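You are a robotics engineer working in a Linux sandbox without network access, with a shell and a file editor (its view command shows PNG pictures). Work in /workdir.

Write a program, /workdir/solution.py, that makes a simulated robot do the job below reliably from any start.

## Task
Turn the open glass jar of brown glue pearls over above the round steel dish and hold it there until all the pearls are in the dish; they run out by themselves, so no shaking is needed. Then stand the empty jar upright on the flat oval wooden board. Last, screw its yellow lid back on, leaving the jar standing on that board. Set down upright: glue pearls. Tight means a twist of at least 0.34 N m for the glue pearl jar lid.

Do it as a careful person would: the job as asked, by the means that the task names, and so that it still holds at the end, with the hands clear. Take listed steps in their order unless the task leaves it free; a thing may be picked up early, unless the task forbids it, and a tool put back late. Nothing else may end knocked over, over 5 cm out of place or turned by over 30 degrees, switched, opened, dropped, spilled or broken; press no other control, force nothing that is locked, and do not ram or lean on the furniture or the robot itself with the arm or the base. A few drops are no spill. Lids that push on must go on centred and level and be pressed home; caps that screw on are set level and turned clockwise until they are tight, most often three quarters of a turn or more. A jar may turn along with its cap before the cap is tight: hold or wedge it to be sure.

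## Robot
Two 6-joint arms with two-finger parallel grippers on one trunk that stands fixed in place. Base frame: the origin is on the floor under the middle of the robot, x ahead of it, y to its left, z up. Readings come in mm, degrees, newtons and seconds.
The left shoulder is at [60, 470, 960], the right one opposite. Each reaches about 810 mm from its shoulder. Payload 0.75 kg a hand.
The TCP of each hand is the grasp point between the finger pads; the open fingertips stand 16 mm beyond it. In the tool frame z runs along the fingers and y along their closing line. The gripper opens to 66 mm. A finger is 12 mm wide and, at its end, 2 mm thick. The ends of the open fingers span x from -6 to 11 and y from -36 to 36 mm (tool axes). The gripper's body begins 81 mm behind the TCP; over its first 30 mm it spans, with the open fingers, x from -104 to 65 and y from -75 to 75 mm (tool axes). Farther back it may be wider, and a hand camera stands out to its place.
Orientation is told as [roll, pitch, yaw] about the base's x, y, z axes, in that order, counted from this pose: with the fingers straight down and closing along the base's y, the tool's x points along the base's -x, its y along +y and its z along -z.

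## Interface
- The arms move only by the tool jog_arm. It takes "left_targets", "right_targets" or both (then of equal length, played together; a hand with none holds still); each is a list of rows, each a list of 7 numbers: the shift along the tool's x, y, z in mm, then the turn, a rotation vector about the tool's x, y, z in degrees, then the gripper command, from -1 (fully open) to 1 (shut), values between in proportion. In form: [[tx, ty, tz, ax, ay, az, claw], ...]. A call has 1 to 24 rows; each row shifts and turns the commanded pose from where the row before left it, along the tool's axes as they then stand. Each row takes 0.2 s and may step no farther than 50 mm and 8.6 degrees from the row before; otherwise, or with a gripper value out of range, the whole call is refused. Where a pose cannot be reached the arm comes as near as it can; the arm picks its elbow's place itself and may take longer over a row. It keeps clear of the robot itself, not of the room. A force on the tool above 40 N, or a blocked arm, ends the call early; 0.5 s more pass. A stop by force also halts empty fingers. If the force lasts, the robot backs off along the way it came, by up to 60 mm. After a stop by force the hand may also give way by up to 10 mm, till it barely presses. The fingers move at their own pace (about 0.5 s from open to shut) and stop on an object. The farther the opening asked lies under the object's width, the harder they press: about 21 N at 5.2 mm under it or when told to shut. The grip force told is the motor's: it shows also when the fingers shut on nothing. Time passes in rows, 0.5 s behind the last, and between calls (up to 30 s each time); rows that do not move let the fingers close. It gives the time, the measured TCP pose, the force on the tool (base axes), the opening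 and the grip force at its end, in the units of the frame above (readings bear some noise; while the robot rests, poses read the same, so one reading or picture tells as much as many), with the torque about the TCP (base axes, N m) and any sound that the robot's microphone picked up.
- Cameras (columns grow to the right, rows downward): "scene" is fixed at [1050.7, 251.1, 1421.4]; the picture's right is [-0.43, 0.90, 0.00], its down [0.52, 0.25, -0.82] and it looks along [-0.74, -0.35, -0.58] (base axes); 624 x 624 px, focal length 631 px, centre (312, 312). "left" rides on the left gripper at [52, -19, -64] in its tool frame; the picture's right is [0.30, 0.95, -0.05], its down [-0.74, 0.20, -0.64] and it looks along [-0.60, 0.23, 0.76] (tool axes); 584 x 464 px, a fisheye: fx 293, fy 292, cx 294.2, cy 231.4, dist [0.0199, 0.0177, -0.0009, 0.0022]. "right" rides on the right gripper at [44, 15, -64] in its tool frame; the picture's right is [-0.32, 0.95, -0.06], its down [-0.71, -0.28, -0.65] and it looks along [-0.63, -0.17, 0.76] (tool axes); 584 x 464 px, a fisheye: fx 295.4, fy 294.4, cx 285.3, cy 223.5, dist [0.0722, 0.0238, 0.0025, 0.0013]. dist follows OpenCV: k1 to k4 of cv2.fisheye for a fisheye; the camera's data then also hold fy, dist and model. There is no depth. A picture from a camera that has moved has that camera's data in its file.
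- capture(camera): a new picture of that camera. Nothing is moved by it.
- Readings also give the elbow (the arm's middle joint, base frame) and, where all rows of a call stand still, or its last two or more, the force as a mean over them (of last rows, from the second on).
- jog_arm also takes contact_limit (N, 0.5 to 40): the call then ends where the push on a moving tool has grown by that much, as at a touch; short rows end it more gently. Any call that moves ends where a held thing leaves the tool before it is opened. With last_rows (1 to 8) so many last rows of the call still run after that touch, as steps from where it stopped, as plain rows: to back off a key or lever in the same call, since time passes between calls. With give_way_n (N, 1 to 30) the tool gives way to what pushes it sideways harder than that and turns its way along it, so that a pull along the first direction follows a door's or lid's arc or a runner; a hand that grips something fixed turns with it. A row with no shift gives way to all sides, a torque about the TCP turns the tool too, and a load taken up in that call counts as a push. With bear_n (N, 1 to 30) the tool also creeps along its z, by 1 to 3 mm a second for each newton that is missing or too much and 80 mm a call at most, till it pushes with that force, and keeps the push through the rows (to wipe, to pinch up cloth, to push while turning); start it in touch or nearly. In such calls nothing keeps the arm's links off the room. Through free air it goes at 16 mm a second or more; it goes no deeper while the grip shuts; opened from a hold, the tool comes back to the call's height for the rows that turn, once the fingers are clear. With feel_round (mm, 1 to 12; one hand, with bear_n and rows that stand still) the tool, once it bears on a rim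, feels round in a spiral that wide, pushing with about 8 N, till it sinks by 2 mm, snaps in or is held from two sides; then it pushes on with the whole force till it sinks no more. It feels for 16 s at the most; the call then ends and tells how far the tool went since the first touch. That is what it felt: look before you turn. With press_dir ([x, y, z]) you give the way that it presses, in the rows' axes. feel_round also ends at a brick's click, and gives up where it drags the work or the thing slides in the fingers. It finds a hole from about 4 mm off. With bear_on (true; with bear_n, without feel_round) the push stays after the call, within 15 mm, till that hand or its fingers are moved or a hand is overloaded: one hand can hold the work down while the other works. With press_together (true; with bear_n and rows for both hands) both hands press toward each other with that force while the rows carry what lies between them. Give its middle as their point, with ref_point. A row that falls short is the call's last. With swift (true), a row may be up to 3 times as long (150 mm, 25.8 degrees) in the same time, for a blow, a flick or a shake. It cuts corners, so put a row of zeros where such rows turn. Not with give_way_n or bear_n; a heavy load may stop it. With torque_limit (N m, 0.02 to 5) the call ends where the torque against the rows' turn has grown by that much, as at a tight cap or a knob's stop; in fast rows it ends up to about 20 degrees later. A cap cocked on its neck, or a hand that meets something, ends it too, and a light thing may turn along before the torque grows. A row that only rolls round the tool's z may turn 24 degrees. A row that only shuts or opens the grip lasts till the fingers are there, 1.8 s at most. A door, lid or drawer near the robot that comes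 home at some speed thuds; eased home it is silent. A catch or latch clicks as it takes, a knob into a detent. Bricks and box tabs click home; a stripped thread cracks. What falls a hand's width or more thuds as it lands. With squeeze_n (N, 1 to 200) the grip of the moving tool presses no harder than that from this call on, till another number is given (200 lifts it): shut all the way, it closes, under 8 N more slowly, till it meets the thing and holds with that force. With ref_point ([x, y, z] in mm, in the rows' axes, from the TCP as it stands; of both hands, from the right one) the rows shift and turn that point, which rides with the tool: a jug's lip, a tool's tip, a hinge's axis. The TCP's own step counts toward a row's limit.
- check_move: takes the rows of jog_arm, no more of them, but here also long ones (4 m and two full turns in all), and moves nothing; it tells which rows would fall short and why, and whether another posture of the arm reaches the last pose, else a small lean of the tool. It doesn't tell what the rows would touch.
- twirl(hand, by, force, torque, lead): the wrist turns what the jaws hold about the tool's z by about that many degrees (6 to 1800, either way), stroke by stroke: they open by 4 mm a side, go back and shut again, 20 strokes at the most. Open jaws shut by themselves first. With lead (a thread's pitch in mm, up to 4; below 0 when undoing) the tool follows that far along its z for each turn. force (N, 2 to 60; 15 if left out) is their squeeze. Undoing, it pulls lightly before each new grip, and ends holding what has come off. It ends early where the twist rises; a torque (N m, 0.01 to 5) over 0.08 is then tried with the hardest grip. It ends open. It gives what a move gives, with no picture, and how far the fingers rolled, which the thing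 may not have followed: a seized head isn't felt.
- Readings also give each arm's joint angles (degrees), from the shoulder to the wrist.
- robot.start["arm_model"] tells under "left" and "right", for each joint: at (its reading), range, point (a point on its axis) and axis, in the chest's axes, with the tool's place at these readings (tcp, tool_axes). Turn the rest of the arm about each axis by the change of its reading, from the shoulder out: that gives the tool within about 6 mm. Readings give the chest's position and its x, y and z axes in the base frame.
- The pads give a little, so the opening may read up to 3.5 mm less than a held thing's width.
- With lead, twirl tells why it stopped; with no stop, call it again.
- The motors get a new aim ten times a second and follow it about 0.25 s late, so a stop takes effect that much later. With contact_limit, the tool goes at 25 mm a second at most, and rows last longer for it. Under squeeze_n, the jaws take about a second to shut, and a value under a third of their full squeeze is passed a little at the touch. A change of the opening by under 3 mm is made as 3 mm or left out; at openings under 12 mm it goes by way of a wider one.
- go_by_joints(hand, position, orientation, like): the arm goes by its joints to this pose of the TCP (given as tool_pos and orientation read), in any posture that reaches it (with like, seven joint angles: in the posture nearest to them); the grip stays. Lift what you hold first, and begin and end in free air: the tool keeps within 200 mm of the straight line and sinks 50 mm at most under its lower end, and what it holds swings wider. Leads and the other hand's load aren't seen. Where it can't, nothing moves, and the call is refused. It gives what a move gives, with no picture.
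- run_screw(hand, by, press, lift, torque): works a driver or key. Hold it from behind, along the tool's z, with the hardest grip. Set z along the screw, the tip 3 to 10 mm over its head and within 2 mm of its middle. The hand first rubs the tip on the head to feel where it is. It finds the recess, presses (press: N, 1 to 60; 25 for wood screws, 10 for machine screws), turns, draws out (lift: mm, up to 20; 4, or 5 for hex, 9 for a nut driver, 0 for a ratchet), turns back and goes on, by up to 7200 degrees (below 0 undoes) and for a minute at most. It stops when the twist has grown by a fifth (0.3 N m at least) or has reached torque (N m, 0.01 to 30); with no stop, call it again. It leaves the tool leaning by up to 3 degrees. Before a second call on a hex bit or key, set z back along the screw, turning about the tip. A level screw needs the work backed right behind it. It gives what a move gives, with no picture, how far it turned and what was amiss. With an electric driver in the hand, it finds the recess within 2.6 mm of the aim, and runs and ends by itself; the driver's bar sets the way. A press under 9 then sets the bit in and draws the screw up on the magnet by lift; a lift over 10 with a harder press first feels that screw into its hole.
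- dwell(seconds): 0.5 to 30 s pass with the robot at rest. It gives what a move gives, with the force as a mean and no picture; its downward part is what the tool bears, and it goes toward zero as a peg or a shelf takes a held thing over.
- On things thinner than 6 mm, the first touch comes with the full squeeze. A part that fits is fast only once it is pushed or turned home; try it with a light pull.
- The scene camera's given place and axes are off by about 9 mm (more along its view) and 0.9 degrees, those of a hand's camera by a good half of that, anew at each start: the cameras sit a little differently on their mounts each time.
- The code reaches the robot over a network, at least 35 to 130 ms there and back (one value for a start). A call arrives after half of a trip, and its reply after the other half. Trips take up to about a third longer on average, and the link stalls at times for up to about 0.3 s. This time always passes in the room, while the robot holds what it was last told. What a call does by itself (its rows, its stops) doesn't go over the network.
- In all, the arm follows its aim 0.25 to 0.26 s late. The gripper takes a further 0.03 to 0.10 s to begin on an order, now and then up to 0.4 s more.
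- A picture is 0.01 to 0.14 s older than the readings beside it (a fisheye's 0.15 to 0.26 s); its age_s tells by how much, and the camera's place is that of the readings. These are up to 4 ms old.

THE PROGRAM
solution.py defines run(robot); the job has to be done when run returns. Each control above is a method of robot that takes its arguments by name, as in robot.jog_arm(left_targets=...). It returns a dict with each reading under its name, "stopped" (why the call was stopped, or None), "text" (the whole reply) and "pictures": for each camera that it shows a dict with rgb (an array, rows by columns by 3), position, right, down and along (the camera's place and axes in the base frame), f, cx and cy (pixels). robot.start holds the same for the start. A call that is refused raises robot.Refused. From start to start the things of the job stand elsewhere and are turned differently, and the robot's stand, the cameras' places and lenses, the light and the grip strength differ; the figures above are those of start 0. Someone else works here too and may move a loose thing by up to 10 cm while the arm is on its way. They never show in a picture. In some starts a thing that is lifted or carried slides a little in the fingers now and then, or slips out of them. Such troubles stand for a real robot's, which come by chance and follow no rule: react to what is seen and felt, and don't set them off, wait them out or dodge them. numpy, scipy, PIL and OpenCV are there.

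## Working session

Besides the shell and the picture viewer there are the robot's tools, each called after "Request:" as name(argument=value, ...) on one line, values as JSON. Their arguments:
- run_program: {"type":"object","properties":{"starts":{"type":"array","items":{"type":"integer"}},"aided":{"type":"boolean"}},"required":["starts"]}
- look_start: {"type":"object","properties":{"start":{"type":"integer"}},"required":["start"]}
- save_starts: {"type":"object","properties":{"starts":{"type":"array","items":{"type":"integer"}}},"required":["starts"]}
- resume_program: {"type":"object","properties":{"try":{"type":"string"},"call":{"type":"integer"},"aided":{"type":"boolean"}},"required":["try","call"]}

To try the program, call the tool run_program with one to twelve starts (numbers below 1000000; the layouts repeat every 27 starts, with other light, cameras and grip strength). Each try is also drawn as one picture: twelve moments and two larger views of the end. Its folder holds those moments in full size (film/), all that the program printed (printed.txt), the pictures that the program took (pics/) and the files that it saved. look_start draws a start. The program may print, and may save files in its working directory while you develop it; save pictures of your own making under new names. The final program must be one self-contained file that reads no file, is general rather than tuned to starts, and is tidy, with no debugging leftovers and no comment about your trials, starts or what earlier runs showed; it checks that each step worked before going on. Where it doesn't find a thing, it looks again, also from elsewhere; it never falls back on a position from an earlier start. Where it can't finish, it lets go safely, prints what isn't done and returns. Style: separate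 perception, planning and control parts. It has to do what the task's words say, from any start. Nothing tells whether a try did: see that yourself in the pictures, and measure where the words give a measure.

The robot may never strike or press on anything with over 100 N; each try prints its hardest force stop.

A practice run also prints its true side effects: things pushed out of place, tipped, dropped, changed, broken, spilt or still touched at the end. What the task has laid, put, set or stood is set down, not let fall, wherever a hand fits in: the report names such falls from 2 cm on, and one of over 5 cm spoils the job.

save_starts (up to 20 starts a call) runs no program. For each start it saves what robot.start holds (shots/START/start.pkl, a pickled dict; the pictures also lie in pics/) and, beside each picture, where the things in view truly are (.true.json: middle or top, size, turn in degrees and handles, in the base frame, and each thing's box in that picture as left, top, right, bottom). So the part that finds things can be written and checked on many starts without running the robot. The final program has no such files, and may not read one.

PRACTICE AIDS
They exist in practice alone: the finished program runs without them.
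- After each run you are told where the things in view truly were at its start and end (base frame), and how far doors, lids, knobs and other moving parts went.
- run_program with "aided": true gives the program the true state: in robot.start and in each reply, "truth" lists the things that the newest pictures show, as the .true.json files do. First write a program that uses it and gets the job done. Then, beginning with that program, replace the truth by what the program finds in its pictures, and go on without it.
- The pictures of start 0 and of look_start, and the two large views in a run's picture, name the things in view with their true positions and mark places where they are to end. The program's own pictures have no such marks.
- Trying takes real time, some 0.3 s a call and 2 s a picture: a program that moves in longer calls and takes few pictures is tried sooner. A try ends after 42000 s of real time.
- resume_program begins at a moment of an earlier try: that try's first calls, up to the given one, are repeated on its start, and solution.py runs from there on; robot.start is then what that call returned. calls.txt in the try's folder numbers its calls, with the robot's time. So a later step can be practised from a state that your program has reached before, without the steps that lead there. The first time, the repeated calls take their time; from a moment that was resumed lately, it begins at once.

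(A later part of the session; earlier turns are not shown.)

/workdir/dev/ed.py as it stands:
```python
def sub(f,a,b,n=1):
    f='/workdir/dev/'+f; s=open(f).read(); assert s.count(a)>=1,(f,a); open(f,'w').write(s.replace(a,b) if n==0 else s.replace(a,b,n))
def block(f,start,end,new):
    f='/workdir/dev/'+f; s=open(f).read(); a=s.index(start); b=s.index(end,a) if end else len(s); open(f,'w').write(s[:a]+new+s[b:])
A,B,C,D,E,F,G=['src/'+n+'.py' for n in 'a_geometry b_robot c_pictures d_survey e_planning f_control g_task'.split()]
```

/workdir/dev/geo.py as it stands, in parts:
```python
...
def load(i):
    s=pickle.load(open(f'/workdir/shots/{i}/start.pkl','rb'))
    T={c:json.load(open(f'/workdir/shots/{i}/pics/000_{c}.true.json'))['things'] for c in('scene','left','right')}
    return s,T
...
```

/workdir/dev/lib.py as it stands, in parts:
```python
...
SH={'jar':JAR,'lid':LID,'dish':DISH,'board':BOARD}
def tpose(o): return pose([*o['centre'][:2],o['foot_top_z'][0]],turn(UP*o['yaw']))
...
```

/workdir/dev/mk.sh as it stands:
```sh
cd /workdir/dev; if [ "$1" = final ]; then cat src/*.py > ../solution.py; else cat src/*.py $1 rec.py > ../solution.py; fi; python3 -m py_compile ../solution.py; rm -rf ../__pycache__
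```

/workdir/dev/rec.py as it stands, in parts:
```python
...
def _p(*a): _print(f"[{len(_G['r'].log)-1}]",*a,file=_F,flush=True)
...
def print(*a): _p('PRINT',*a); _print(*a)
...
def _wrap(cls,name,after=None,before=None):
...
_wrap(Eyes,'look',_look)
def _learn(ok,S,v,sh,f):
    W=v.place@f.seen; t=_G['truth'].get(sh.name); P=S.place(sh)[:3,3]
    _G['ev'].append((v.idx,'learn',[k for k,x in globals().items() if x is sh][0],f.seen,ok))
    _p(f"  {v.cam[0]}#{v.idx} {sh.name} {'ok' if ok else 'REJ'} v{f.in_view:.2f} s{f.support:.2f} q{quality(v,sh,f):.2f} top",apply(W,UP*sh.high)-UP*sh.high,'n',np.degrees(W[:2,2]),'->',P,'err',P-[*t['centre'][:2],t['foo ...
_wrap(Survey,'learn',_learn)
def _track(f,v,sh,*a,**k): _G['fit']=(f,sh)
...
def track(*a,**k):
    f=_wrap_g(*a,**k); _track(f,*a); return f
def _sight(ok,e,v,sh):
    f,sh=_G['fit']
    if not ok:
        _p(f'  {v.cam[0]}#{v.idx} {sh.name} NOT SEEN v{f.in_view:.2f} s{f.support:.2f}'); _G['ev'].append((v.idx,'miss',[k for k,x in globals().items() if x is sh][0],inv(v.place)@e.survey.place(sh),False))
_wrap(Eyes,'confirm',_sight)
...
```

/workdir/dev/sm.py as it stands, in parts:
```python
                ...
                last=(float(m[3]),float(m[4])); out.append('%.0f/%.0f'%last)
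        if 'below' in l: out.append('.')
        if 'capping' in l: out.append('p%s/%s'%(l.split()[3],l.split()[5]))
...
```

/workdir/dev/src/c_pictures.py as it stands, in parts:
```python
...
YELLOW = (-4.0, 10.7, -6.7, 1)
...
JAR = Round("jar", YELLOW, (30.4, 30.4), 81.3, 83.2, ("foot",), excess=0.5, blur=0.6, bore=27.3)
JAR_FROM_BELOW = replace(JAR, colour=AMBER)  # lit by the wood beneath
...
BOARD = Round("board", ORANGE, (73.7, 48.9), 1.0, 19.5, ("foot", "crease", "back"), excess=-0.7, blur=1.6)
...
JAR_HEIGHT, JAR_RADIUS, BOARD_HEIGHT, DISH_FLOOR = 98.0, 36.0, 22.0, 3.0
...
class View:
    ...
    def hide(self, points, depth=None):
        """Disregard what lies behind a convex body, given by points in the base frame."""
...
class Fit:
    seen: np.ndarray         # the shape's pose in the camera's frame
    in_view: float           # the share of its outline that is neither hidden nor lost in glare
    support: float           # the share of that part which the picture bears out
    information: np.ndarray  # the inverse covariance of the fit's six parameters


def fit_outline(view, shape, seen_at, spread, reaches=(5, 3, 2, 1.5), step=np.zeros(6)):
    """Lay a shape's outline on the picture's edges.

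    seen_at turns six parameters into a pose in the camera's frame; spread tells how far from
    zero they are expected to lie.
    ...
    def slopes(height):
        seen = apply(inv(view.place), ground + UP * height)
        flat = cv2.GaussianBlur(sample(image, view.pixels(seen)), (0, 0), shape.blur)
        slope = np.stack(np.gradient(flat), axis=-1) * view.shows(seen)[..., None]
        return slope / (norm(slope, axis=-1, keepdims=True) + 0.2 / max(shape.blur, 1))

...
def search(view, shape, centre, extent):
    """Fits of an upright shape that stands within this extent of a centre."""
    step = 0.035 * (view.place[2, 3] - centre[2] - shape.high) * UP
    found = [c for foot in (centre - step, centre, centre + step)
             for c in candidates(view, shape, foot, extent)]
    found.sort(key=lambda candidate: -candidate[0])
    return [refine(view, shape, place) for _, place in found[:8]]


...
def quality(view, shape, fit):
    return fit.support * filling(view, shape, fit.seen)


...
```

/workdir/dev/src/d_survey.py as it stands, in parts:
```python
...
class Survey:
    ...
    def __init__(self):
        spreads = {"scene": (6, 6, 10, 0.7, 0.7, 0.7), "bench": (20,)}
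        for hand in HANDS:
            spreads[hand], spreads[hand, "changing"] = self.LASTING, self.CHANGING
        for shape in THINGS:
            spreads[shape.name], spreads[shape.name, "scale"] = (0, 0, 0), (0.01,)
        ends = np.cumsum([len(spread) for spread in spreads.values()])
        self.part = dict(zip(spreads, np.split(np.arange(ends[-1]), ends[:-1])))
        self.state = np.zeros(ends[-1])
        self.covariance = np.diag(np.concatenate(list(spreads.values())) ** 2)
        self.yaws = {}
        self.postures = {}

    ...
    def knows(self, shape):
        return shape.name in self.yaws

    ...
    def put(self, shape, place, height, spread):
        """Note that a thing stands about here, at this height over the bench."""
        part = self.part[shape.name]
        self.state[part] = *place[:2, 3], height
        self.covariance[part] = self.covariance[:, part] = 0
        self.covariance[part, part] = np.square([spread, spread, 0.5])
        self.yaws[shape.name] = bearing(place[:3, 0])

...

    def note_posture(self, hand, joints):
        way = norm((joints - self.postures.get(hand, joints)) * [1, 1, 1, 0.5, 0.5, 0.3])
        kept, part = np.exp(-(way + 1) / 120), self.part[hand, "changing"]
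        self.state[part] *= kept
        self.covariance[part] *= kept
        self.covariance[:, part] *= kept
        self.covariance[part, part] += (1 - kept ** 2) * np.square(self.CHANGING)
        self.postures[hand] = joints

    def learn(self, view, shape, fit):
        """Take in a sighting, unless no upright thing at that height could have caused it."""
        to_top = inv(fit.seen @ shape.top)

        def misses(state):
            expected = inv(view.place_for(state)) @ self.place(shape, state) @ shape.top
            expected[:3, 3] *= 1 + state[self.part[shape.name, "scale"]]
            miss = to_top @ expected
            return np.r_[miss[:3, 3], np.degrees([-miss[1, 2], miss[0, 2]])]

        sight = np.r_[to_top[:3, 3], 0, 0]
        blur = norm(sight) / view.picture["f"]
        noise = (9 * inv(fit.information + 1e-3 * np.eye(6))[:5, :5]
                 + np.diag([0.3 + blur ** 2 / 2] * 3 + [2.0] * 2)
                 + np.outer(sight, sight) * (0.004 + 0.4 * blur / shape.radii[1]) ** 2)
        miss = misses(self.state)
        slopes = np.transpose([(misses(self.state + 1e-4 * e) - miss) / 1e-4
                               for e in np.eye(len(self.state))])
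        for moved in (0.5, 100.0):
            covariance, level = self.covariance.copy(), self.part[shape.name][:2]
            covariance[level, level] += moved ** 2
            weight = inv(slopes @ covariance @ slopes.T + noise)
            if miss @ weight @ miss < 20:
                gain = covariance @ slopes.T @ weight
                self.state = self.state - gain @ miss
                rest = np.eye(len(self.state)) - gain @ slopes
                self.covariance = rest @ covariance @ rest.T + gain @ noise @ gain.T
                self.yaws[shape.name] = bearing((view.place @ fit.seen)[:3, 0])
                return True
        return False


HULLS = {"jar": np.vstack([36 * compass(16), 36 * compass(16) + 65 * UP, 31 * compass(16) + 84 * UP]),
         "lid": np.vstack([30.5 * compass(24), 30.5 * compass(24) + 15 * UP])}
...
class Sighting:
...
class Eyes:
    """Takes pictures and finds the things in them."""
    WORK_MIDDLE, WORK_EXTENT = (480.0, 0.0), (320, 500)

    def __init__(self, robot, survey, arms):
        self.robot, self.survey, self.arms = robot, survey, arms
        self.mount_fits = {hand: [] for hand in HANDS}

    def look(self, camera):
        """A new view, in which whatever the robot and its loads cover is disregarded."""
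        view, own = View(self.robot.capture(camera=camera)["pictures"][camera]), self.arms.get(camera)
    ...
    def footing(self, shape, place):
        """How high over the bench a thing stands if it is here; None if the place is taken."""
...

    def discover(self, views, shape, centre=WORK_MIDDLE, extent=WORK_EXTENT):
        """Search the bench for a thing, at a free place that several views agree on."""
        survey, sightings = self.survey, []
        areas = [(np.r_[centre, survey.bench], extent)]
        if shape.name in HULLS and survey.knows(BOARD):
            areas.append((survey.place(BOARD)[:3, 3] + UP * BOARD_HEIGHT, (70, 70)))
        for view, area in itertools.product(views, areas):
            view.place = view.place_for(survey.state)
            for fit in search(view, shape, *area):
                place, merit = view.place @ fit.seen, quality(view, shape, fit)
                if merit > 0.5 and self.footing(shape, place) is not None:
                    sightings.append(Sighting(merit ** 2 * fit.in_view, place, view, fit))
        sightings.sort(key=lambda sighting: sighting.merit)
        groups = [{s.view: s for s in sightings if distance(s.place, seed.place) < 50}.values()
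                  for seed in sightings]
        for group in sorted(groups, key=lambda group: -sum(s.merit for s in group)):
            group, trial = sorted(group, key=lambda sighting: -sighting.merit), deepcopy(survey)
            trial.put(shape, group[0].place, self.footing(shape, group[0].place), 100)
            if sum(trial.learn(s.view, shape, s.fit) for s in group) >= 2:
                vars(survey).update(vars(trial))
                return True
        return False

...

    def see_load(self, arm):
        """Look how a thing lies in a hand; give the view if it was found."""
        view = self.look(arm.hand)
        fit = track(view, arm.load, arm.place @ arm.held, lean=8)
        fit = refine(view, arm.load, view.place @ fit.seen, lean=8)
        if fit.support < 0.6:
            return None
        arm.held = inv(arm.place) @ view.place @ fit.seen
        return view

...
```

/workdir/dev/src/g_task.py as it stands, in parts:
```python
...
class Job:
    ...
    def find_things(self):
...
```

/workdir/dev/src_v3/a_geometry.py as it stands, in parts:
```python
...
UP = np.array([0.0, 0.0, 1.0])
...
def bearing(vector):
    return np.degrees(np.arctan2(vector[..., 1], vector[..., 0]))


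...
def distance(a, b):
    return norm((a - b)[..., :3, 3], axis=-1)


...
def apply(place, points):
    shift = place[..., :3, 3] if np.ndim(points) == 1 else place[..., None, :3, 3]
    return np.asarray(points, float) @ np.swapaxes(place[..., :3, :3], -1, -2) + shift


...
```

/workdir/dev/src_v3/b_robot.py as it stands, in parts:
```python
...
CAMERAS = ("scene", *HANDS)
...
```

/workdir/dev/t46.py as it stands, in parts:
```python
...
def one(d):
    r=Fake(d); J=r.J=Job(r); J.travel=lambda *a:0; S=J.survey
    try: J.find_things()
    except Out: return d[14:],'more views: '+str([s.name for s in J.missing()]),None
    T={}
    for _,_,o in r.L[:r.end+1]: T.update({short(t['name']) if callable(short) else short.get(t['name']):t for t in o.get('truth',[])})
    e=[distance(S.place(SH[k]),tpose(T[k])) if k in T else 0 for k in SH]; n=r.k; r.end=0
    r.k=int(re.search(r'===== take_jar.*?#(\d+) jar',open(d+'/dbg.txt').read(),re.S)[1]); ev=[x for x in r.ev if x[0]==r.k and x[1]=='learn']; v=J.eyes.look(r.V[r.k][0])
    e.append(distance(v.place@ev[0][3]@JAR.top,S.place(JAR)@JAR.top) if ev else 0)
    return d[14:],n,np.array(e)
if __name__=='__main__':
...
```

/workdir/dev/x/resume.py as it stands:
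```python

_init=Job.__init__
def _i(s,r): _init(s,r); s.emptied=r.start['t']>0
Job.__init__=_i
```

```bash
cd /workdir/dev && python3 - <<'E'
from ed import *
sub(C,'''of the fit's six parameters
''','''of the fit's six parameters

    @property
    def plain(self):
        """Whether so much of the outline is borne out that it can't be by chance."""
        return self.support > 0.8 and self.support * self.in_view > 0.6
''')
sub(D,'''        self.covariance = np.diag(np.concatenate(list(spreads.values())) ** 2)
''','''        self.first_covariance = np.diag(np.concatenate(list(spreads.values())) ** 2)
        self.covariance = self.first_covariance.copy()
''')
sub(D,'''    def note_posture(''','''    def doubt(self):
        """After a surprise, be less sure of the errors that have been learnt."""
        self.covariance += 0.1 * self.first_covariance

    def note_posture(''')
sub(D,'''    def learn(self, view, shape, fit):
        """Take in a sighting, unless no upright thing at that height could have caused it."""''','''    def learn(self, view, shape, fit, moved=0.5):
        """Take in a sighting, if it agrees with a thing that has moved by about this much."""''')
block(D,"        for moved in (0.5, 100.0):","\n\nHULLS",'''        covariance, level = self.covariance.copy(), self.part[shape.name][:2]
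        covariance[level, level] += moved ** 2
        weight = inv(slopes @ covariance @ slopes.T + noise)
        if miss @ weight @ miss > 20:
            return False
        gain = covariance @ slopes.T @ weight
        self.state = self.state - gain @ miss
        rest = np.eye(len(self.state)) - gain @ slopes
        self.covariance = rest @ covariance @ rest.T + gain @ noise @ gain.T
        self.yaws[shape.name] = bearing((view.place @ fit.seen)[:3, 0])
        return True
''')
block(D,"    def discover(","    def see_load(",'''    def sightings(self, views, shape, centre, extent):
        """What looks like a thing at a free place, the most convincing last."""
        survey, found = self.survey, []
        areas = [(np.r_[centre, survey.bench], extent)]
        if shape.name in HULLS and survey.knows(BOARD):
            areas.append((survey.place(BOARD)[:3, 3] + UP * BOARD_HEIGHT, (70, 70)))
        for view, area in itertools.product(views, areas):
            view.place = view.place_for(survey.state)
            for fit in search(view, shape, *area):
                place, rating = view.place @ fit.seen, quality(view, shape, fit)
                if rating > 0.5 and self.footing(shape, place) is not None:
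                    found.append(Sighting(rating ** 2 * fit.in_view, place, view, fit))
        return sorted(found, key=lambda sighting: sighting.merit)

    def discover(self, views, shape):
        """Search for a thing: round its last place, or else where several views agree on it."""
        survey = self.survey
        known = survey.knows(shape)
        area = (survey.place(shape)[:2, 3], (130, 130)) if known else self.WORK_AREA
        sightings = self.sightings(views, shape, *area)
        groups = [{s.view: s for s in sightings if distance(s.place, seed.place) < 50}.values()
                  for seed in sightings]
        for group in sorted(groups, key=lambda group: -sum(s.merit for s in group)):
            best, *others = sorted(group, key=lambda sighting: -sighting.merit)
            trial = deepcopy(survey)
            trial.put(shape, best.place, self.footing(shape, best.place), 100)
            if known:
                trial.doubt()
            if not trial.learn(best.view, shape, best.fit):
                continue
            # A sighting that isn't plain may bear witness, but nothing is learnt from it.
            witnesses = [(trial if s.fit.plain else deepcopy(trial)).learn(s.view, shape, s.fit)
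                         for s in others]
            if any(witnesses) or known and best.fit.plain and best.merit > 0.5:
                vars(survey).update(vars(trial))
                return True
        return False

    def confirm(self, view, shape):
        """Tell whether a view shows a standing thing about where it is believed to be."""
        survey = self.survey
        view.place, place = view.place_for(survey.state), survey.place(shape)
        for arm in self.arms.values():
            if arm.load:
                view.hide(apply(arm.place @ arm.held, HULLS[arm.load.name]))
        if shape.name == "jar" and view.place[2, 3] < place[2, 3] + JAR.low:
            shape = JAR_FROM_BELOW
        fit = track(view, shape, place)
        if fit.support > 0.7 and survey.learn(view, shape, fit):
            return True
        if fit.plain:
            survey.doubt()
        return fit.plain and survey.learn(view, shape, fit, moved=20)

    def see(self, shape, *cameras):
        """Look for a thing with these cameras, then with the others too."""
        views = []
        for chosen in (cameras, [camera for camera in CAMERAS if camera not in cameras]):
            new = [self.look(camera) for camera in chosen]
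            views += new
            if any([self.confirm(view, shape) for view in new]) or new and self.discover(views, shape):
                return True
        return False

''')
sub(D,"WORK_MIDDLE, WORK_EXTENT = (480.0, 0.0), (320, 500)","WORK_AREA = (480.0, 0.0), (320, 500)  # its middle, and how far it extends from there")
sub(C,'''    step = 0.035 * (view.place[2, 3] - centre[2] - shape.high) * UP
''','''    above = view.place[2, 3] - centre[2] - shape.high
    if above < 20:
        return []
    step = 0.035 * above * UP
''')
sub('rec.py',"def _learn(ok,S,v,sh,f):","def _learn(ok,S,v,sh,f,moved=0):")
sub('rec.py',"_wrap(Survey,'learn',_learn)","_wrap(Survey,'learn',_learn); _wrap(Survey,'doubt',lambda *a:_p('DOUBT'))")
sub('sm.py',"        if 'below' in l","        if 'DOUBT' in l: out.append('D')\n        if 'below' in l")
E
export OMP_NUM_THREADS=1; time python3 t46.py 030 031 032 033 036
```

```text
030_start2 5 [ 3.  3.  4.  4. 10.]
030_start4 5 [ 5.  6.  6.  5. 20.]
030_start8 5 [ 2.  3.  1.  3. 12.]
031_start10 5 [ 5.  3.  4.  5. 12.]
031_start13 5 [ 7.  6.  7.  7. 17.]
031_start2 5 [ 3.  4.  5.  4. 10.]
032_start14 5 [ 3.  4.  5.  5. 14.]
032_start19 8 [2. 9. 4. 7. 7.]
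032_start25 5 [ 6.  4.  7.  4. 10.]
032_start26 5 [ 6. 12. 11.  9. 14.]
033_start29 5 [ 2.  3.  3.  3. 19.]
033_start35 5 [ 7.  5.  6.  5. 12.]
036_start45 8 [9. 8. 9. 8. 0.]
54 mean [5.1 5.4 5.6 5.2 6.7] max [10.9 12.  11.  10.1 20. ]
real	5m15.549s
user	9m56.995s
sys	0m14.964s
```

```bash
cd /workdir/dev && python3 - <<'E'
from ed import *
sub(C,"return self.support > 0.8 and self.support * self.in_view > 0.6","return (self.support - 0.7) * self.in_view > 0.1")
sub('t46.py',"    try: J.find_things()","    LOG=[]; _s=J.eyes.sightings\n    def sg(v,sh,*a):\n        o=_s(v,sh,*a); LOG.extend((sh.name,s.place,s.fit.support,s.fit.in_view,s.merit,s.fit.plain) for s in o); return o\n    J.eyes.sightings=sg\n    try: J.find_things()")
sub('t46.py',"; n=r.k; r.end=0\n","; n=r.k; r.end=0\n    for k,P,*x in LOG:\n        if k in T and x[-1] and distance(P@SH[k].top,tpose(T[k])@SH[k].top)>60: print('FALSE',d[14:],k,P[:3,3],np.array(x)*100,round(distance(P,tpose(T[k]))))\n")
E
export OMP_NUM_THREADS=1; python3 t46.py 030 031 032 033 036
```

```text
FALSE 030_start1 dish [475. -88. 813.] [ 94.  46.  32. 100.] 145
FALSE 030_start1 dish [477. -86. 810.] [ 94.  46.  32. 100.] 147
FALSE 030_start4 lid [777. 293. 805.] [ 80. 100.  48. 100.] 346
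FALSE 030_start4 lid [743. 253. 828.] [ 82. 100.  53. 100.] 307
FALSE 030_start4 lid [761. 272. 817.] [ 84. 100.  56. 100.] 326
FALSE 030_start5 dish [ 336. -427.  716.] [ 94. 100.  89. 100.] 237
FALSE 030_start8 dish [ 205. -219.  830.] [ 96.  39.  36. 100.] 299
FALSE 030_start8 dish [ 639. -492.  781.] [ 97.  42.  39. 100.] 236
FALSE 030_start8 dish [ 658. -466.  834.] [100.  40.  40. 100.] 233
FALSE 030_start8 dish [ 648. -481.  807.] [100.  40.  40. 100.] 233
FALSE 030_start8 dish [ 423. -406.  792.] [ 91.  49.  41. 100.] 116
FALSE 030_start8 dish [ 419. -395.  807.] [ 94.  47.  42. 100.] 109
FALSE 030_start8 dish [ 425. -411.  787.] [ 94.  50.  45. 100.] 119
FALSE 032_start19 dish [206. 223. 838.] [ 89.  53.  42. 100.] 519
FALSE 032_start19 dish [206. 223. 839.] [ 89.  53.  42. 100.] 519
FALSE 032_start20 dish [ 326. -529.  724.] [ 93. 100.  87. 100.] 296
FALSE 032_start21 dish [509. 396. 807.] [ 89. 100.  30. 100.] 189
FALSE 032_start21 dish [507. 401. 804.] [ 89. 100.  30. 100.] 194
FALSE 032_start21 dish [503. 409. 798.] [ 89. 100.  30. 100.] 202
FALSE 032_start22 jar [446. 260. 765.] [ 97.  54.  14. 100.] 266
FALSE 032_start24 lid [726. -69. 774.] [ 85.  82.  38. 100.] 358
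FALSE 032_start24 lid [788. 285. 818.] [ 81. 100.  42. 100.] 334
FALSE 032_start24 lid [713. -75. 783.] [ 80. 100.  51. 100.] 353
FALSE 032_start24 lid [727. -85. 773.] [ 80. 100.  53. 100.] 370
FALSE 033_start31 dish [ 546. -354.  865.] [ 92. 100.  84. 100.] 135
FALSE 033_start31 dish [ 548. -347.  874.] [ 94. 100.  89. 100.] 137
FALSE 033_start34 dish [377. 374. 764.] [ 91.  60.  49. 100.] 132
FALSE 033_start36 dish [ 488. -256.  854.] [ 87.  74.  55. 100.] 178
FALSE 033_start36 dish [ 485. -266.  841.] [ 89.  75.  59. 100.] 180
FALSE 033_start37 dish [375. 455. 733.] [ 83. 100.  69. 100.] 295
FALSE 036_start49 jar [409. 290. 776.] [ 94.  43.  20. 100.] 279
FALSE 036_start49 lid [780. 390. 802.] [ 83. 100.  51. 100.] 369
FALSE 036_start49 lid [766. 370. 811.] [ 85. 100.  56. 100.] 351
FALSE 036_start49 lid [751. 349. 821.] [ 86. 100.  57. 100.] 332
FALSE 036_start49 lid [765. 368. 812.] [ 87. 100.  57. 100.] 349
FALSE 036_start49 lid [750. 348. 821.] [ 89. 100.  61. 100.] 331
FALSE 036_start49 lid [734. 326. 831.] [ 91. 100.  68. 100.] 313
FALSE 031_start14 dish [325. 135. 810.] [ 92.  54.  36. 100.] 449
FALSE 031_start14 dish [326. 137. 808.] [ 93.  57.  38. 100.] 450
FALSE 031_start16 dish [ 328. -492.  806.] [100. 100.  26. 100.] 317
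FALSE 031_start16 dish [ 331. -497.  803.] [100. 100.  27. 100.] 322
FALSE 031_start16 dish [ 389. -551.  749.] [ 96. 100.  29. 100.] 386
FALSE 031_start3 lid [756. 297. 812.] [ 80. 100.  47. 100.] 337
FALSE 031_start3 lid [773. 319. 800.] [ 80. 100.  49. 100.] 359
FALSE 031_start3 lid [757. 298. 811.] [ 82. 100.  51. 100.] 338
FALSE 031_start3 lid [740. 277. 822.] [ 82. 100.  51. 100.] 317
FALSE 031_start3 dish [638. 133. 754.] [ 83.  92.  64. 100.] 380
FALSE 031_start9 dish [ 424. -516.  759.] [ 97. 100.  42. 100.] 390
FALSE 031_start9 dish [ 424. -516.  759.] [ 97. 100.  42. 100.] 390
FALSE 032_start14 dish [325. 135. 809.] [ 92.  54.  36. 100.] 448
FALSE 032_start14 dish [326. 136. 807.] [ 92.  56.  37. 100.] 449
FALSE 032_start14 dish [324. 138. 807.] [ 97.  54.  38. 100.] 451
FALSE 032_start17 dish [ 547. -354.  835.] [100.  40.  40. 100.] 271
FALSE 032_start17 dish [ 538. -381.  799.] [100.  42.  42. 100.] 284
FALSE 032_start17 dish [ 527. -406.  762.] [100.  43.  43. 100.] 301
FALSE 032_start17 dish [ 398. -375.  781.] [ 92.  56.  46. 100.] 233
FALSE 032_start26 dish [313.  59. 854.] [ 94. 100.  51. 100.] 420
FALSE 033_start22 jar [446. 260. 765.] [ 97.  54.  14. 100.] 266
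FALSE 033_start28 dish [ 492. -550.  756.] [ 88. 100.  28. 100.] 323
FALSE 033_start29 dish [ 330. -490.  724.] [ 86. 100.  67. 100.] 285
FALSE 033_start30 dish [ 404. -526.  772.] [ 89.  76.  26. 100.] 363
FALSE 033_start30 dish [ 407. -534.  765.] [ 95.  76.  30. 100.] 369
FALSE 036_start39 dish [379. 446. 731.] [ 89. 100.  79. 100.] 282
FALSE 036_start39 dish [381. 450. 725.] [ 92. 100.  84. 100.] 288
FALSE 036_start40 jar [495. 204. 760.] [100.  78.  65. 100.] 477
FALSE 036_start40 jar [494. 204. 760.] [100.  78.  65. 100.] 477
FALSE 036_start40 jar [493. 205. 761.] [100.  78.  65. 100.] 478
FALSE 036_start42 dish [ 414. -369.  727.] [ 93.  79.  68. 100.] 239
FALSE 036_start44 lid [747. 292. 795.] [ 83.  78.  25. 100.] 341
030_start2 5 [ 3.  4.  4.  5. 10.]
030_start4 5 [ 4.  6.  5.  3. 18.]
031_start10 5 [ 4.  3.  4.  4. 10.]
031_start13 5 [ 6.  2.  5.  3. 15.]
032_start14 5 [ 6.  6.  7.  6. 10.]
032_start19 8 [3. 7. 4. 6. 5.]
032_start26 5 [ 5. 11.  9.  8. 11.]
036_start45 8 [9. 8. 9. 8. 0.]
036_start47 5 [5. 5. 5. 5. 9.]
54 mean [5.  5.1 5.5 5.  5.7] max [11.  10.6 10.9  9.9 18. ]
```

```bash
cd /workdir && for d in runs/034*; do grep -A5 "MOVED dish" $d/dbg.txt | grep "#.* dish" | head -3 | sed 's/.*\] *\(.\)#[0-9]* dish/\1/; s/ top.*//' | tr '\n' ';'; echo; done; for d in runs/03[1236]*; do awk '/===== /{f=($3=="pour")} f' $d/dbg.txt | grep "dish NOT" | sed 's/.*\] *\(.\)#[0-9]* dish NOT SEEN/\1/'; done | sort -k2 | tr '\n' ';'
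```

```text
s NOT SEEN v0.68 s0.08;l NOT SEEN v0.24 s0.67;r NOT SEEN v0.51 s0.19;
s NOT SEEN v0.68 s0.12;l NOT SEEN v0.49 s0.46;r NOT SEEN v0.21 s0.00;
s ok v0.58 s0.98 q0.98;l ok v0.35 s0.99 q0.99;r ok v0.50 s1.00 q1.00;
s ok v0.81 s0.91 q0.91;l ok v1.00 s0.85 q0.83;r NOT SEEN v0.01 s0.04;

s NOT SEEN v0.68 s0.24;l NOT SEEN v0.71 s0.57;r NOT SEEN v0.47 s0.24;
s NOT SEEN v0.19 s0.08;l NOT SEEN v0.74 s0.42;r NOT SEEN v0.56 s0.12;
s ok v0.75 s0.96 q0.96;l ok v0.46 s0.91 q0.91;r ok v0.47 s0.97 q0.97;
l v0.00 s0.00;r v0.00 s0.00;r v0.00 s0.00;s v0.00 s0.00;s v0.00 s0.00;s v0.00 s0.00;s v0.01 s0.04;s v0.01 s0.04;s v0.03 s0.00;s v0.03 s0.08;s v0.04 s0.04;s v0.06 s0.16;s v0.07 s0.04;s v0.07 s0.20;s v0.07 s0.20;s v0.08 s0.24;s v0.08 s0.24;r v0.10 s0.00;s v0.11 s0.32;s v0.18 s0.52;s v0.18 s0.52;s v0.19 s0.12;r v0.22 s0.52;l v0.24 s0.67;s v0.26 s0.24;l v0.28 s0.56;r v0.54 s0.62;l v0.68 s0.55;r v0.69 s0.66;
```

```bash
cd /workdir/dev && python3 - <<'E'
from ed import *
sub(D,'''        """Tell whether a view shows a standing thing about where it is believed to be."""''','''        """How much a view speaks for (above 0) or against a thing's standing where it did."""''')
sub(D,'''        if fit.support > 0.7 and survey.learn(view, shape, fit):
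            return True
        if fit.plain:
            survey.doubt()
        return fit.plain and survey.learn(view, shape, fit, moved=20)
''','''        agrees = fit.support > 0.7 and survey.learn(view, shape, fit)
        if fit.plain and not agrees:
            survey.doubt()
            agrees = survey.learn(view, shape, fit, moved=20)
        evidence = fit.in_view * (fit.support - 0.6)
        return evidence if agrees else min(evidence, 0) / 2
''')
block(D,"        views = []\n        for chosen","    def see_load(",'''        views, evidence = [], 0.0
        for chosen in (cameras, [camera for camera in CAMERAS if camera not in cameras]):
            for camera in chosen:
                views.append(self.look(camera))
                evidence += self.confirm(views[-1], shape)
            if evidence > 0.05 or chosen and self.discover(views, shape):
                return True
        return False

''')
sub(D,'''            if any(witnesses) or known and best.fit.plain and best.merit > 0.5:''','''            close_up = best.fit.plain and best.merit > 0.5 and norm(best.fit.seen[:3, 3]) < 330
            if any(witnesses) or known and close_up and shape.colour is YELLOW:''')
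sub(D,'''        """Search for a thing: round its last place, or else where several views agree on it."""''','''        """Search for a thing, round its last place if that is known; two views have to agree."""''')
sub('rec.py',"    if not ok:\n        _p(f'  {v.cam[0]}#{v.idx} {sh.name} NOT SEEN","    if ok<=0:\n        _p(f'  {v.cam[0]}#{v.idx} {sh.name} NOT SEEN")
E
grep -c . ../runs/036_start47/dbg.txt; grep -E "load lid|below" ../runs/036_start47/dbg.txt | cut -c1-170;  grep -E "load lid|below" ../runs/036_start40/dbg.txt | cut -c1-150; for d in ../runs/03[1236]*; do n=$(awk '/===== /{f=($3=="screw")} f' $d/dbg.txt | grep "NOT SEEN" | awk '{printf "%s%s ", substr($2,1,1), substr($7,3)}'); [ -n "$n" ] && echo ${d#../runs/} $n; done 2>/dev/null
```

```text
170
[110]   l#34 load lid ok w58.8 slid-2.6 [4.  0.1 0.9] pitch 69.0 roll -0.3 tilt 1.0 lid[432, 157, 811]y-14t1
[112]   l#35 load lid ok w58.8 slid-2.7 [ 4.  -0.1  0.7] pitch 68.9 roll -0.6 tilt 2.6 lid[426, 156, 842]y-15t1
[115]   l#37 load lid NOT SEEN w58.8 slid-2.7 [ 4.  -0.1  0.7] pitch 68.9 roll -0.6 tilt 0.2 lid[405, 28, 954]y26t5
[120]   l#41 load lid NOT SEEN w58.8 slid-2.7 [ 4.  -0.1  0.7] pitch 68.9 roll -0.6 tilt 0.3 lid[407, 29, 939]y27t5
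[121]   r#42 below s0.94 [  1.9  -0.2 106. ] tilt 5.0 true [  2.    0.  106.5] 5 F [2.2, -3.9, 6.2]
[123]   r#43 below s0.95 [ -0.5   0.4 101.6] tilt 0.8 true [  0.    0.  101.5] 1 F [-14.3, 20.6, -3.5]
[125]   r#44 below s0.93 [  0.1  -0.1 101.2] tilt 0.6 true [  1.    0.  100.5] 1 F [1.0, -1.9, 5.8]
[127]   r#45 below s0.89 [ 0.8  0.1 97.5] tilt 0.6 true [ 1.   1.  97.5] 1 F [7.4, -10.9, 12.1]
[129]   r#46 below s0.96 [ 0.8 -0.2 96.4] tilt 2.8 true [ 2.   1.  95.5] 5 F [8.2, -10.5, 14.1]
[131]   r#47 below s0.94 [ 0.2 -0.3 95.2] tilt 5.0 true [ 2.   1.  95.5] 4 F [15.8, -21.0, 5.5]
[133]   r#48 below s0.82 [-0.7  0.  91.2] tilt 5.2 true [ 0.   1.  90.5] 3 F [14.1, -21.6, 5.0]
[135]   r#49 below s0.76 [-0.8 -0.5 90.1] tilt 3.2 true [ 0.   0.  89.5] 0 F [3.0, -4.1, 11.5]
[93]   l#33 load lid ok w59.7 slid-2.2 [ 3.3 -0.1  1.4] pitch 63.6 roll -0.1 tilt 1.4 lid[498, 220, 811]y15t0
[95]   l#34 load lid ok w59.7 slid-2.2 [ 3.3 -0.1  1.4] pitch 63.5 roll -0.1 tilt 1.6 lid[499, 222, 856]y16t0
[98]   l#36 load lid ok w59.7 slid-2.2 [ 3.3 -0.1  1.4] pitch 63.8 roll -0.0 tilt 0.7 lid[507, 80, 955]y40t2
[103]   l#40 load lid ok w59.7 slid-2.2 [ 3.4 -0.1  1.3] pitch 63.8 roll -0.0 tilt 0.1 lid[508, 81, 939]y41t1
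[104]   r#41 below s0.96 [  1.3  -1.1 106.4] tilt 0.2 true [  2.   -1.  106.5] 1 F [2.8, -4.5, 5.9]
[114]   r#42 below s0.93 [ -0.3   0.5 101.2] tilt 2.3 true [ -1.    0.  102.5] 1 F [3.9, -4.0, -5.0]
[117]   r#43 below s0.96 [ -0.2  -0.3 101.2] tilt 2.4 true [  0.    0.  101.5] 2 F [14.8, -15.0, -0.1]
[124]   r#44 below s0.95 [  0.2  -0.4 101.3] tilt 1.0 true [  0.    0.  101.5] 1 F [2.9, -4.1, -1.5]
[126]   r#45 below s0.91 [ 1.3 -0.6 98.1] tilt 0.7 true [ 2.   0.  98.5] 2 F [17.3, -19.2, 1.4]
[128]   r#46 below s0.98 [ 1.9 -0.  98.1] tilt 0.4 true [ 2.   1.  98.5] 2 F [17.8, -19.1, 2.4]
[130]   r#47 below s0.96 [ 1.6  0.1 98.2] tilt 0.4 true [ 2.   1.  98.5] 2 F [10.5, -11.3, 6.4]
[132]   r#48 below s0.94 [ 1.6 -0.1 97.4] tilt 2.6 true [ 2.   1.  97.5] 2 F [-1.2, 1.4, 7.8]
[134]   r#49 below s0.87 [ 1.6 -0.1 96. ] tilt 4.0 true [ 2.   0.  96.5] 4 F [8.6, -7.4, 11.2]
[136]   r#50 below s0.91 [ 1.6 -0.1 96. ] tilt 4.1 true [ 2.   1.  96.5] 4 F [13.9, -12.8, 7.0]
[139]   l#51 load lid ok w59.6 slid-2.2 [2.4 0.1 1.8] pitch 56.7 roll 0.6 tilt 1.5 lid[507, 81, 939]y40t1
[140]   r#52 below s0.95 [ -0.1  -0.5 106.4] tilt 1.3 true [  0.   -1.  106.5] 1 F [16.1, -18.3, 0.9]
[143]   r#53 below s0.96 [  0.1   0.2 100.8] tilt 2.0 true [  0.    0.  100.5] 2 F [3.3, -3.5, 6.8]
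[150]   r#54 below s0.95 [ -0.1   0.3 100.3] tilt 1.6 true [  0.    0.  100.5] 2 F [-2.6, 6.1, -2.7]
[156]   r#55 below s0.96 [  0.4   0.3 100.9] tilt 0.7 true [  0.    0.  101.5] 2 F [9.3, -9.5, -1.8]
[158]   r#56 below s0.98 [ 0.4 -0.5 99.6] tilt 0.6 true [ 0.  -1.  97.5] 2 F [-7.6, 7.3, 0.6]
[160]   r#57 below s0.91 [-0.2  0.4 92.9] tilt 1.0 true [ 0.   1.  93.5] 1 F [-13.7, 15.3, -2.4]
[162]   r#58 below s0.94 [ 0.2  0.2 91.7] tilt 0.0 true [ 0.   0.  92.5] 1 F [0.9, -2.0, 3.8]
[164]   r#59 below s0.92 [-0.3 -0.5 90.5] tilt 0.1 true [ 0.   0.  91.5] 1 F [4.1, -4.5, 5.6]
[166]   r#60 below s0.94 [-0.4 -0.6 88.6] tilt 0.5 true [ 0.   0.  89.5] 0 F [4.1, -7.4, 8.5]
031_start0 l.46 l.46 l.59 l.60 l.61 l.60 l.63 l.52
031_start10 r.65 l.70
031_start12 l.63
031_start13 l.61 l.62 l.61 l.58 l.46 l.45 l.62 l.62
031_start15 r.66 r.66
031_start2 r.69
031_start7 l.63
032_start14 r.67 r.69 r.67
032_start21 r.59 r.69 r.64 r.67 r.68 r.69 r.58
032_start23 r.67 r.67
032_start24 r.66
032_start26 r.70 r.66
032_start27 r.68
033_start22 r.69 r.68
036_start39 r.70 r.69 l.66
036_start40 r.66
```

```bash
cd /workdir/dev && sh mk.sh x/resume.py; cp -r src src_v4
```

```text
(no output)
```

Request:
run_program(starts=[45,50,51,52,53,54,55,56,57,58,59,60], aided=true)

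```text
start 45: the program ran to its end; ended at 274 s after 221 calls; force stops 0; side effects: none; picture: runs/037_start45/film.png
truly, at the start (base frame, mm): glue pearl jar middle [426.0, -84.0, 841.0], turned -100.0 degrees; screw dish middle [530.0, -266.0, 810.0], turned -48.0 degrees; oval beech plaque middle [378.0, 85.0, 803.0], turned -169.0 degrees; glue pearl jar lid middle [426.0, 228.0, 799.0], turned -59.0 degrees; turner wax stick middle [540.0, -129.0, 802.0], turned 90.0 degrees; crepe rubber cleaning stick middle [531.0, 215.0, 809.0], turned 79.0 degrees
truly, at the end (base frame, mm): glue pearl jar middle [382.0, 86.0, 863.0], turned -105.0 degrees; screw dish middle [530.0, -266.0, 810.0], turned -48.0 degrees; oval beech plaque middle [378.0, 85.0, 803.0], turned -169.0 degrees; glue pearl jar lid middle [382.0, 86.0, 908.0], turned 48.0 degrees; crepe rubber cleaning stick middle [531.0, 215.0, 809.0], turned 79.0 degrees; turner wax stick middle [540.0, -129.0, 802.0], turned 90.0 degrees

start 50: the program ran to its end; ended at 274 s after 223 calls; force stops 0; side effects: none; picture: runs/037_start50/film.png
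truly, at the start (base frame, mm): glue pearl jar middle [539.0, -76.0, 850.0], turned -20.0 degrees; screw dish middle [560.0, -238.0, 819.0], turned -98.0 degrees; oval beech plaque middle [493.0, 83.0, 812.0], turned 74.0 degrees; glue pearl jar lid middle [440.0, 229.0, 809.0], turned -38.0 degrees
truly, at the end (base frame, mm): glue pearl jar middle [495.0, 85.0, 872.0], turned -13.0 degrees; screw dish middle [560.0, -238.0, 819.0], turned -98.0 degrees; oval beech plaque middle [493.0, 84.0, 812.0], turned 74.0 degrees; glue pearl jar lid middle [495.0, 85.0, 917.0], turned 78.0 degrees; crepe rubber cleaning stick middle [645.0, 275.0, 819.0], turned 64.0 degrees

start 51: the program ran to its end; ended at 363 s after 336 calls; force stops 0; side effects: none; picture: runs/037_start51/film.png
truly, at the start (base frame, mm): glue pearl jar middle [352.0, -158.0, 842.0], turned -37.0 degrees; screw dish middle [596.0, -208.0, 811.0], turned 96.0 degrees; oval beech plaque middle [494.0, 28.0, 804.0], turned -85.0 degrees; glue pearl jar lid middle [471.0, 182.0, 800.0], turned -28.0 degrees
truly, at the end (base frame, mm): glue pearl jar middle [491.0, 37.0, 864.0], turned -50.0 degrees; screw dish middle [596.0, -208.0, 811.0], turned 96.0 degrees; oval beech plaque middle [494.0, 28.0, 804.0], turned -85.0 degrees; glue pearl jar lid middle [491.0, 37.0, 909.0], turned 51.0 degrees; crepe rubber cleaning stick middle [653.0, 248.0, 810.0], turned 111.0 degrees

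start 52: the program ran to its end; ended at 288 s after 231 calls; force stops 0; side effects: none; picture: runs/037_start52/film.png
truly, at the start (base frame, mm): glue pearl jar middle [452.0, -60.0, 848.0], turned 83.0 degrees; screw dish middle [521.0, -241.0, 817.0], turned -126.0 degrees; oval beech plaque middle [402.0, 130.0, 810.0], turned -34.0 degrees; glue pearl jar lid middle [463.0, 240.0, 807.0], turned -44.0 degrees; turner wax stick middle [577.0, -9.0, 809.0], turned 113.0 degrees
truly, at the end (base frame, mm): glue pearl jar middle [404.0, 130.0, 870.0], turned 96.0 degrees; screw dish middle [521.0, -241.0, 817.0], turned -126.0 degrees; oval beech plaque middle [403.0, 129.0, 810.0], turned -34.0 degrees; glue pearl jar lid middle [404.0, 130.0, 915.0], turned 143.0 degrees; crepe rubber cleaning stick middle [589.0, 336.0, 817.0], turned 110.0 degrees; turner wax stick middle [577.0, -9.0, 809.0], turned 113.0 degrees
Trouble: stopped in row 6 (right hand): the held thing left the tool; the commanded pose is now the measured one

start 53: the program ran to its end; ended at 257 s after 218 calls; force stops 0; side effects: none; picture: runs/037_start53/film.png
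truly, at the start (base frame, mm): glue pearl jar middle [272.0, -76.0, 849.0], turned -16.0 degrees; screw dish middle [521.0, -302.0, 818.0], turned 89.0 degrees; oval beech plaque middle [348.0, 67.0, 811.0], turned 140.0 degrees; glue pearl jar lid middle [461.0, 181.0, 807.0], turned 46.0 degrees; turner wax stick middle [565.0, -41.0, 810.0], turned 93.0 degrees; crepe rubber cleaning stick middle [583.0, 180.0, 817.0], turned 122.0 degrees
truly, at the end (base frame, mm): glue pearl jar middle [354.0, 63.0, 871.0], turned -30.0 degrees; screw dish middle [521.0, -302.0, 818.0], turned 89.0 degrees; oval beech plaque middle [348.0, 66.0, 811.0], turned 140.0 degrees; glue pearl jar lid middle [354.0, 63.0, 916.0], turned 29.0 degrees; crepe rubber cleaning stick middle [583.0, 180.0, 817.0], turned 122.0 degrees; turner wax stick middle [565.0, -41.0, 810.0], turned 93.0 degrees

start 54: the program ran to its end; ended at 356 s after 317 calls; force stops 0; side effects: none; picture: runs/037_start54/film.png
truly, at the start (base frame, mm): glue pearl jar middle [410.0, -47.0, 853.0], turned -23.0 degrees; screw dish middle [639.0, -199.0, 822.0], turned 100.0 degrees; oval beech plaque middle [561.0, 28.0, 815.0], turned 80.0 degrees; glue pearl jar lid middle [525.0, 217.0, 811.0], turned -51.0 degrees
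truly, at the end (base frame, mm): glue pearl jar middle [564.0, 44.0, 875.0], turned -47.0 degrees; screw dish middle [639.0, -199.0, 822.0], turned 100.0 degrees; oval beech plaque middle [562.0, 28.0, 815.0], turned 80.0 degrees; glue pearl jar lid middle [564.0, 44.0, 920.0], turned 7.0 degrees

start 55: the program ran to its end; ended at 271 s after 209 calls; force stops 0; side effects: none; picture: runs/037_start55/film.png
truly, at the start (base frame, mm): glue pearl jar middle [336.0, -169.0, 847.0], turned 7.0 degrees; screw dish middle [458.0, -232.0, 816.0], turned 113.0 degrees; oval beech plaque middle [453.0, 75.0, 809.0], turned 111.0 degrees; glue pearl jar lid middle [418.0, 257.0, 805.0], turned -52.0 degrees; turner wax stick middle [566.0, -13.0, 808.0], turned 142.0 degrees
truly, at the end (base frame, mm): glue pearl jar middle [454.0, 76.0, 869.0], turned -2.0 degrees; screw dish middle [458.0, -232.0, 816.0], turned 113.0 degrees; oval beech plaque middle [453.0, 75.0, 809.0], turned 111.0 degrees; glue pearl jar lid middle [454.0, 76.0, 914.0], turned 65.0 degrees; crepe rubber cleaning stick middle [625.0, 268.0, 815.0], turned 96.0 degrees; turner wax stick middle [566.0, -13.0, 808.0], turned 142.0 degrees

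start 56: the program ran to its end; ended at 258 s after 206 calls; force stops 0; side effects: none; picture: runs/037_start56/film.png
truly, at the start (base frame, mm): glue pearl jar middle [436.0, -103.0, 842.0], turned -97.0 degrees; screw dish middle [477.0, -255.0, 811.0], turned -63.0 degrees; oval beech plaque middle [347.0, 20.0, 804.0], turned 92.0 degrees; glue pearl jar lid middle [459.0, 175.0, 800.0], turned 2.0 degrees; turner wax stick middle [520.0, -55.0, 803.0], turned 97.0 degrees; crepe rubber cleaning stick middle [579.0, 200.0, 810.0], turned 65.0 degrees
truly, at the end (base frame, mm): glue pearl jar middle [349.0, 22.0, 864.0], turned -86.0 degrees; screw dish middle [477.0, -255.0, 811.0], turned -63.0 degrees; oval beech plaque middle [347.0, 20.0, 804.0], turned 92.0 degrees; glue pearl jar lid middle [349.0, 22.0, 909.0], turned 179.0 degrees; crepe rubber cleaning stick middle [579.0, 200.0, 810.0], turned 65.0 degrees; turner wax stick middle [520.0, -55.0, 803.0], turned 97.0 degrees

start 57: the program ran to its end; ended at 292 s after 246 calls; force stops 0; side effects: none; picture: runs/037_start57/film.png
truly, at the start (base frame, mm): glue pearl jar middle [353.0, -141.0, 840.0], turned -137.0 degrees; screw dish middle [634.0, -245.0, 809.0], turned 67.0 degrees; oval beech plaque middle [505.0, 99.0, 802.0], turned -10.0 degrees; glue pearl jar lid middle [432.0, 208.0, 799.0], turned -9.0 degrees; turner wax stick middle [621.0, 32.0, 801.0], turned 83.0 degrees
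truly, at the end (base frame, mm): glue pearl jar middle [503.0, 104.0, 862.0], turned -151.0 degrees; screw dish middle [634.0, -245.0, 809.0], turned 67.0 degrees; oval beech plaque middle [506.0, 99.0, 802.0], turned -10.0 degrees; glue pearl jar lid middle [503.0, 104.0, 907.0], turned 100.0 degrees; crepe rubber cleaning stick middle [601.0, 268.0, 809.0], turned 76.0 degrees

start 58: the program ran to its end; ended at 258 s after 206 calls; force stops 0; side effects: none; picture: runs/037_start58/film.png
truly, at the start (base frame, mm): glue pearl jar middle [364.0, -142.0, 845.0], turned -58.0 degrees; screw dish middle [451.0, -288.0, 814.0], turned 64.0 degrees; oval beech plaque middle [356.0, 17.0, 807.0], turned -5.0 degrees; glue pearl jar lid middle [440.0, 216.0, 804.0], turned -7.0 degrees; turner wax stick middle [521.0, -3.0, 806.0], turned 33.0 degrees; crepe rubber cleaning stick middle [602.0, 233.0, 814.0], turned 120.0 degrees
truly, at the end (base frame, mm): glue pearl jar middle [359.0, 20.0, 867.0], turned -67.0 degrees; screw dish middle [451.0, -288.0, 814.0], turned 64.0 degrees; oval beech plaque middle [356.0, 17.0, 807.0], turned -5.0 degrees; glue pearl jar lid middle [359.0, 20.0, 912.0], turned -169.0 degrees; crepe rubber cleaning stick middle [602.0, 233.0, 814.0], turned 120.0 degrees; turner wax stick middle [521.0, -3.0, 806.0], turned 33.0 degrees

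start 59: the program ran to its end; ended at 238 s after 192 calls; force stops 0; side effects: none; picture: runs/037_start59/film.png
truly, at the start (base frame, mm): glue pearl jar middle [324.0, -60.0, 839.0], turned 17.0 degrees; screw dish middle [382.0, -206.0, 808.0], turned -169.0 degrees; oval beech plaque middle [356.0, 83.0, 801.0], turned 18.0 degrees; turner wax stick middle [517.0, -30.0, 800.0], turned 111.0 degrees; glue pearl jar lid middle [450.0, 259.0, 798.0], turned -4.0 degrees
truly, at the end (base frame, mm): glue pearl jar middle [360.0, 82.0, 861.0], turned 19.0 degrees; screw dish middle [382.0, -206.0, 808.0], turned -169.0 degrees; oval beech plaque middle [357.0, 83.0, 801.0], turned 18.0 degrees; glue pearl jar lid middle [360.0, 82.0, 906.0], turned 143.0 degrees; crepe rubber cleaning stick middle [588.0, 325.0, 808.0], turned 88.0 degrees; turner wax stick middle [517.0, -30.0, 800.0], turned 111.0 degrees

start 60: the program ran to its end; ended at 240 s after 186 calls; force stops 0; side effects: none; picture: runs/037_start60/film.png
truly, at the start (base frame, mm): glue pearl jar middle [482.0, -83.0, 852.0], turned -173.0 degrees; screw dish middle [384.0, -219.0, 821.0], turned -150.0 degrees; oval beech plaque middle [407.0, 131.0, 814.0], turned 19.0 degrees; glue pearl jar lid middle [442.0, 259.0, 810.0], turned -65.0 degrees; turner wax stick middle [544.0, 74.0, 813.0], turned 74.0 degrees
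truly, at the end (base frame, mm): glue pearl jar middle [410.0, 132.0, 874.0], turned -172.0 degrees; screw dish middle [384.0, -219.0, 821.0], turned -150.0 degrees; oval beech plaque middle [407.0, 131.0, 814.0], turned 19.0 degrees; glue pearl jar lid middle [410.0, 132.0, 919.0], turned 100.0 degrees; crepe rubber cleaning stick middle [561.0, 340.0, 820.0], turned 125.0 degrees; turner wax stick middle [544.0, 74.0, 813.0], turned 74.0 degrees
```

```bash
cd /workdir && python3 dev/sm.py 037 | cut -c1-330
```

```text
037_45 |F |TJ -1/23 |P -1/23 |SJ -1/23 |H p90/70 |TL p90/70 -3/88 |SL -2/87 ........|S |C tw 33 [0.05, 0.27, 0.55, 0.57]
037_50 |F |TJ -1/22 |P -1/23 |SJ -0/25 |H p70/40 |TL p70/40 -2/69 |SL -2/70 -2/74 ......|S |C tw 29 [0.17, 0.31, 1.26, 1.05]
037_51 |F |TJ 0/22 |P 0/22 |SJ 0/24 |H p60/40 |TL p60/40 -2/59 |SL -2/59 ...........................-2/55 ......|S |C tw 30 [0.16, 0.48, 0.82, 0.95]
037_52 |F |TJ -1/22 <row 6 (right hand): LEFT[24]> |recover |F |TJ -2/22 |P -1/23 |SJ 2/27 |H p90/70 |TL p90/70 -2/89 |SL -2/88 ......|S |C tw 28 [0.21, 0.44, 0.63, 0.6]
037_53 |F |TJ -2/22 |P -2/22 |SJ -2/22 |H p90/70 |TL p90/70 -3/89 |SL -3/89 ........-3/86 .......|S |C tw 28 [0.21, 0.4, 0.65, 0.61]
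037_54 |F |TJ 1/22 |P 1/22 D |SJ 1/23 |H p55/40 |TL p55/40 1/54 |SL 0/54 ...............................|S |C tw 30 [0.35, 0.53, 0.25, 0.6]
037_55 |F |TJ -0/21 |P -0/22 |SJ -0/22 |H p75/40 |TL p75/40 -3/74 |SL -2/73 ......|S |C tw 29 [0.33, 0.48, 1.01, 1.05]
037_56 |F |TJ -1/21 |P -1/21 -0/26 4/26 |SJ 4/27 |H p90/70 |TL p90/70 -3/90 |SL -3/89 ? ........|S |C tw 29 [0.16, 0.4, 0.65, 0.66]
037_57 |F |TJ 0/23 |P -0/22 |SJ 0/23 |H p70/40 |TL p70/40 -2/68 |SL -2/69 ..........|S |C tw 29 [0.28, 0.47, 1.26, 0.94]
037_58 |F |TJ -1/21 |P -1/21 |SJ -0/23 |H p90/70 |TL p90/70 -0/90 |SL -1/89 ......|S |C tw 31 [0.25, 0.49, 0.66, 0.67]
037_59 |F |TJ -2/21 |P -1/22 |SJ -2/22 |H p90/70 |TL p90/70 -2/89 |SL -2/89 ......|S |C tw 29 [0.01, 0.33, 0.52, 0.57]
037_60 |F |TJ -1/22 |P 0/22 |SJ 0/23 |H p90/70 |TL p90/70 -2/90 |SL -2/89 ? ......|S |C tw 28 [0.17, 0.39, 0.64, 0.65]
```

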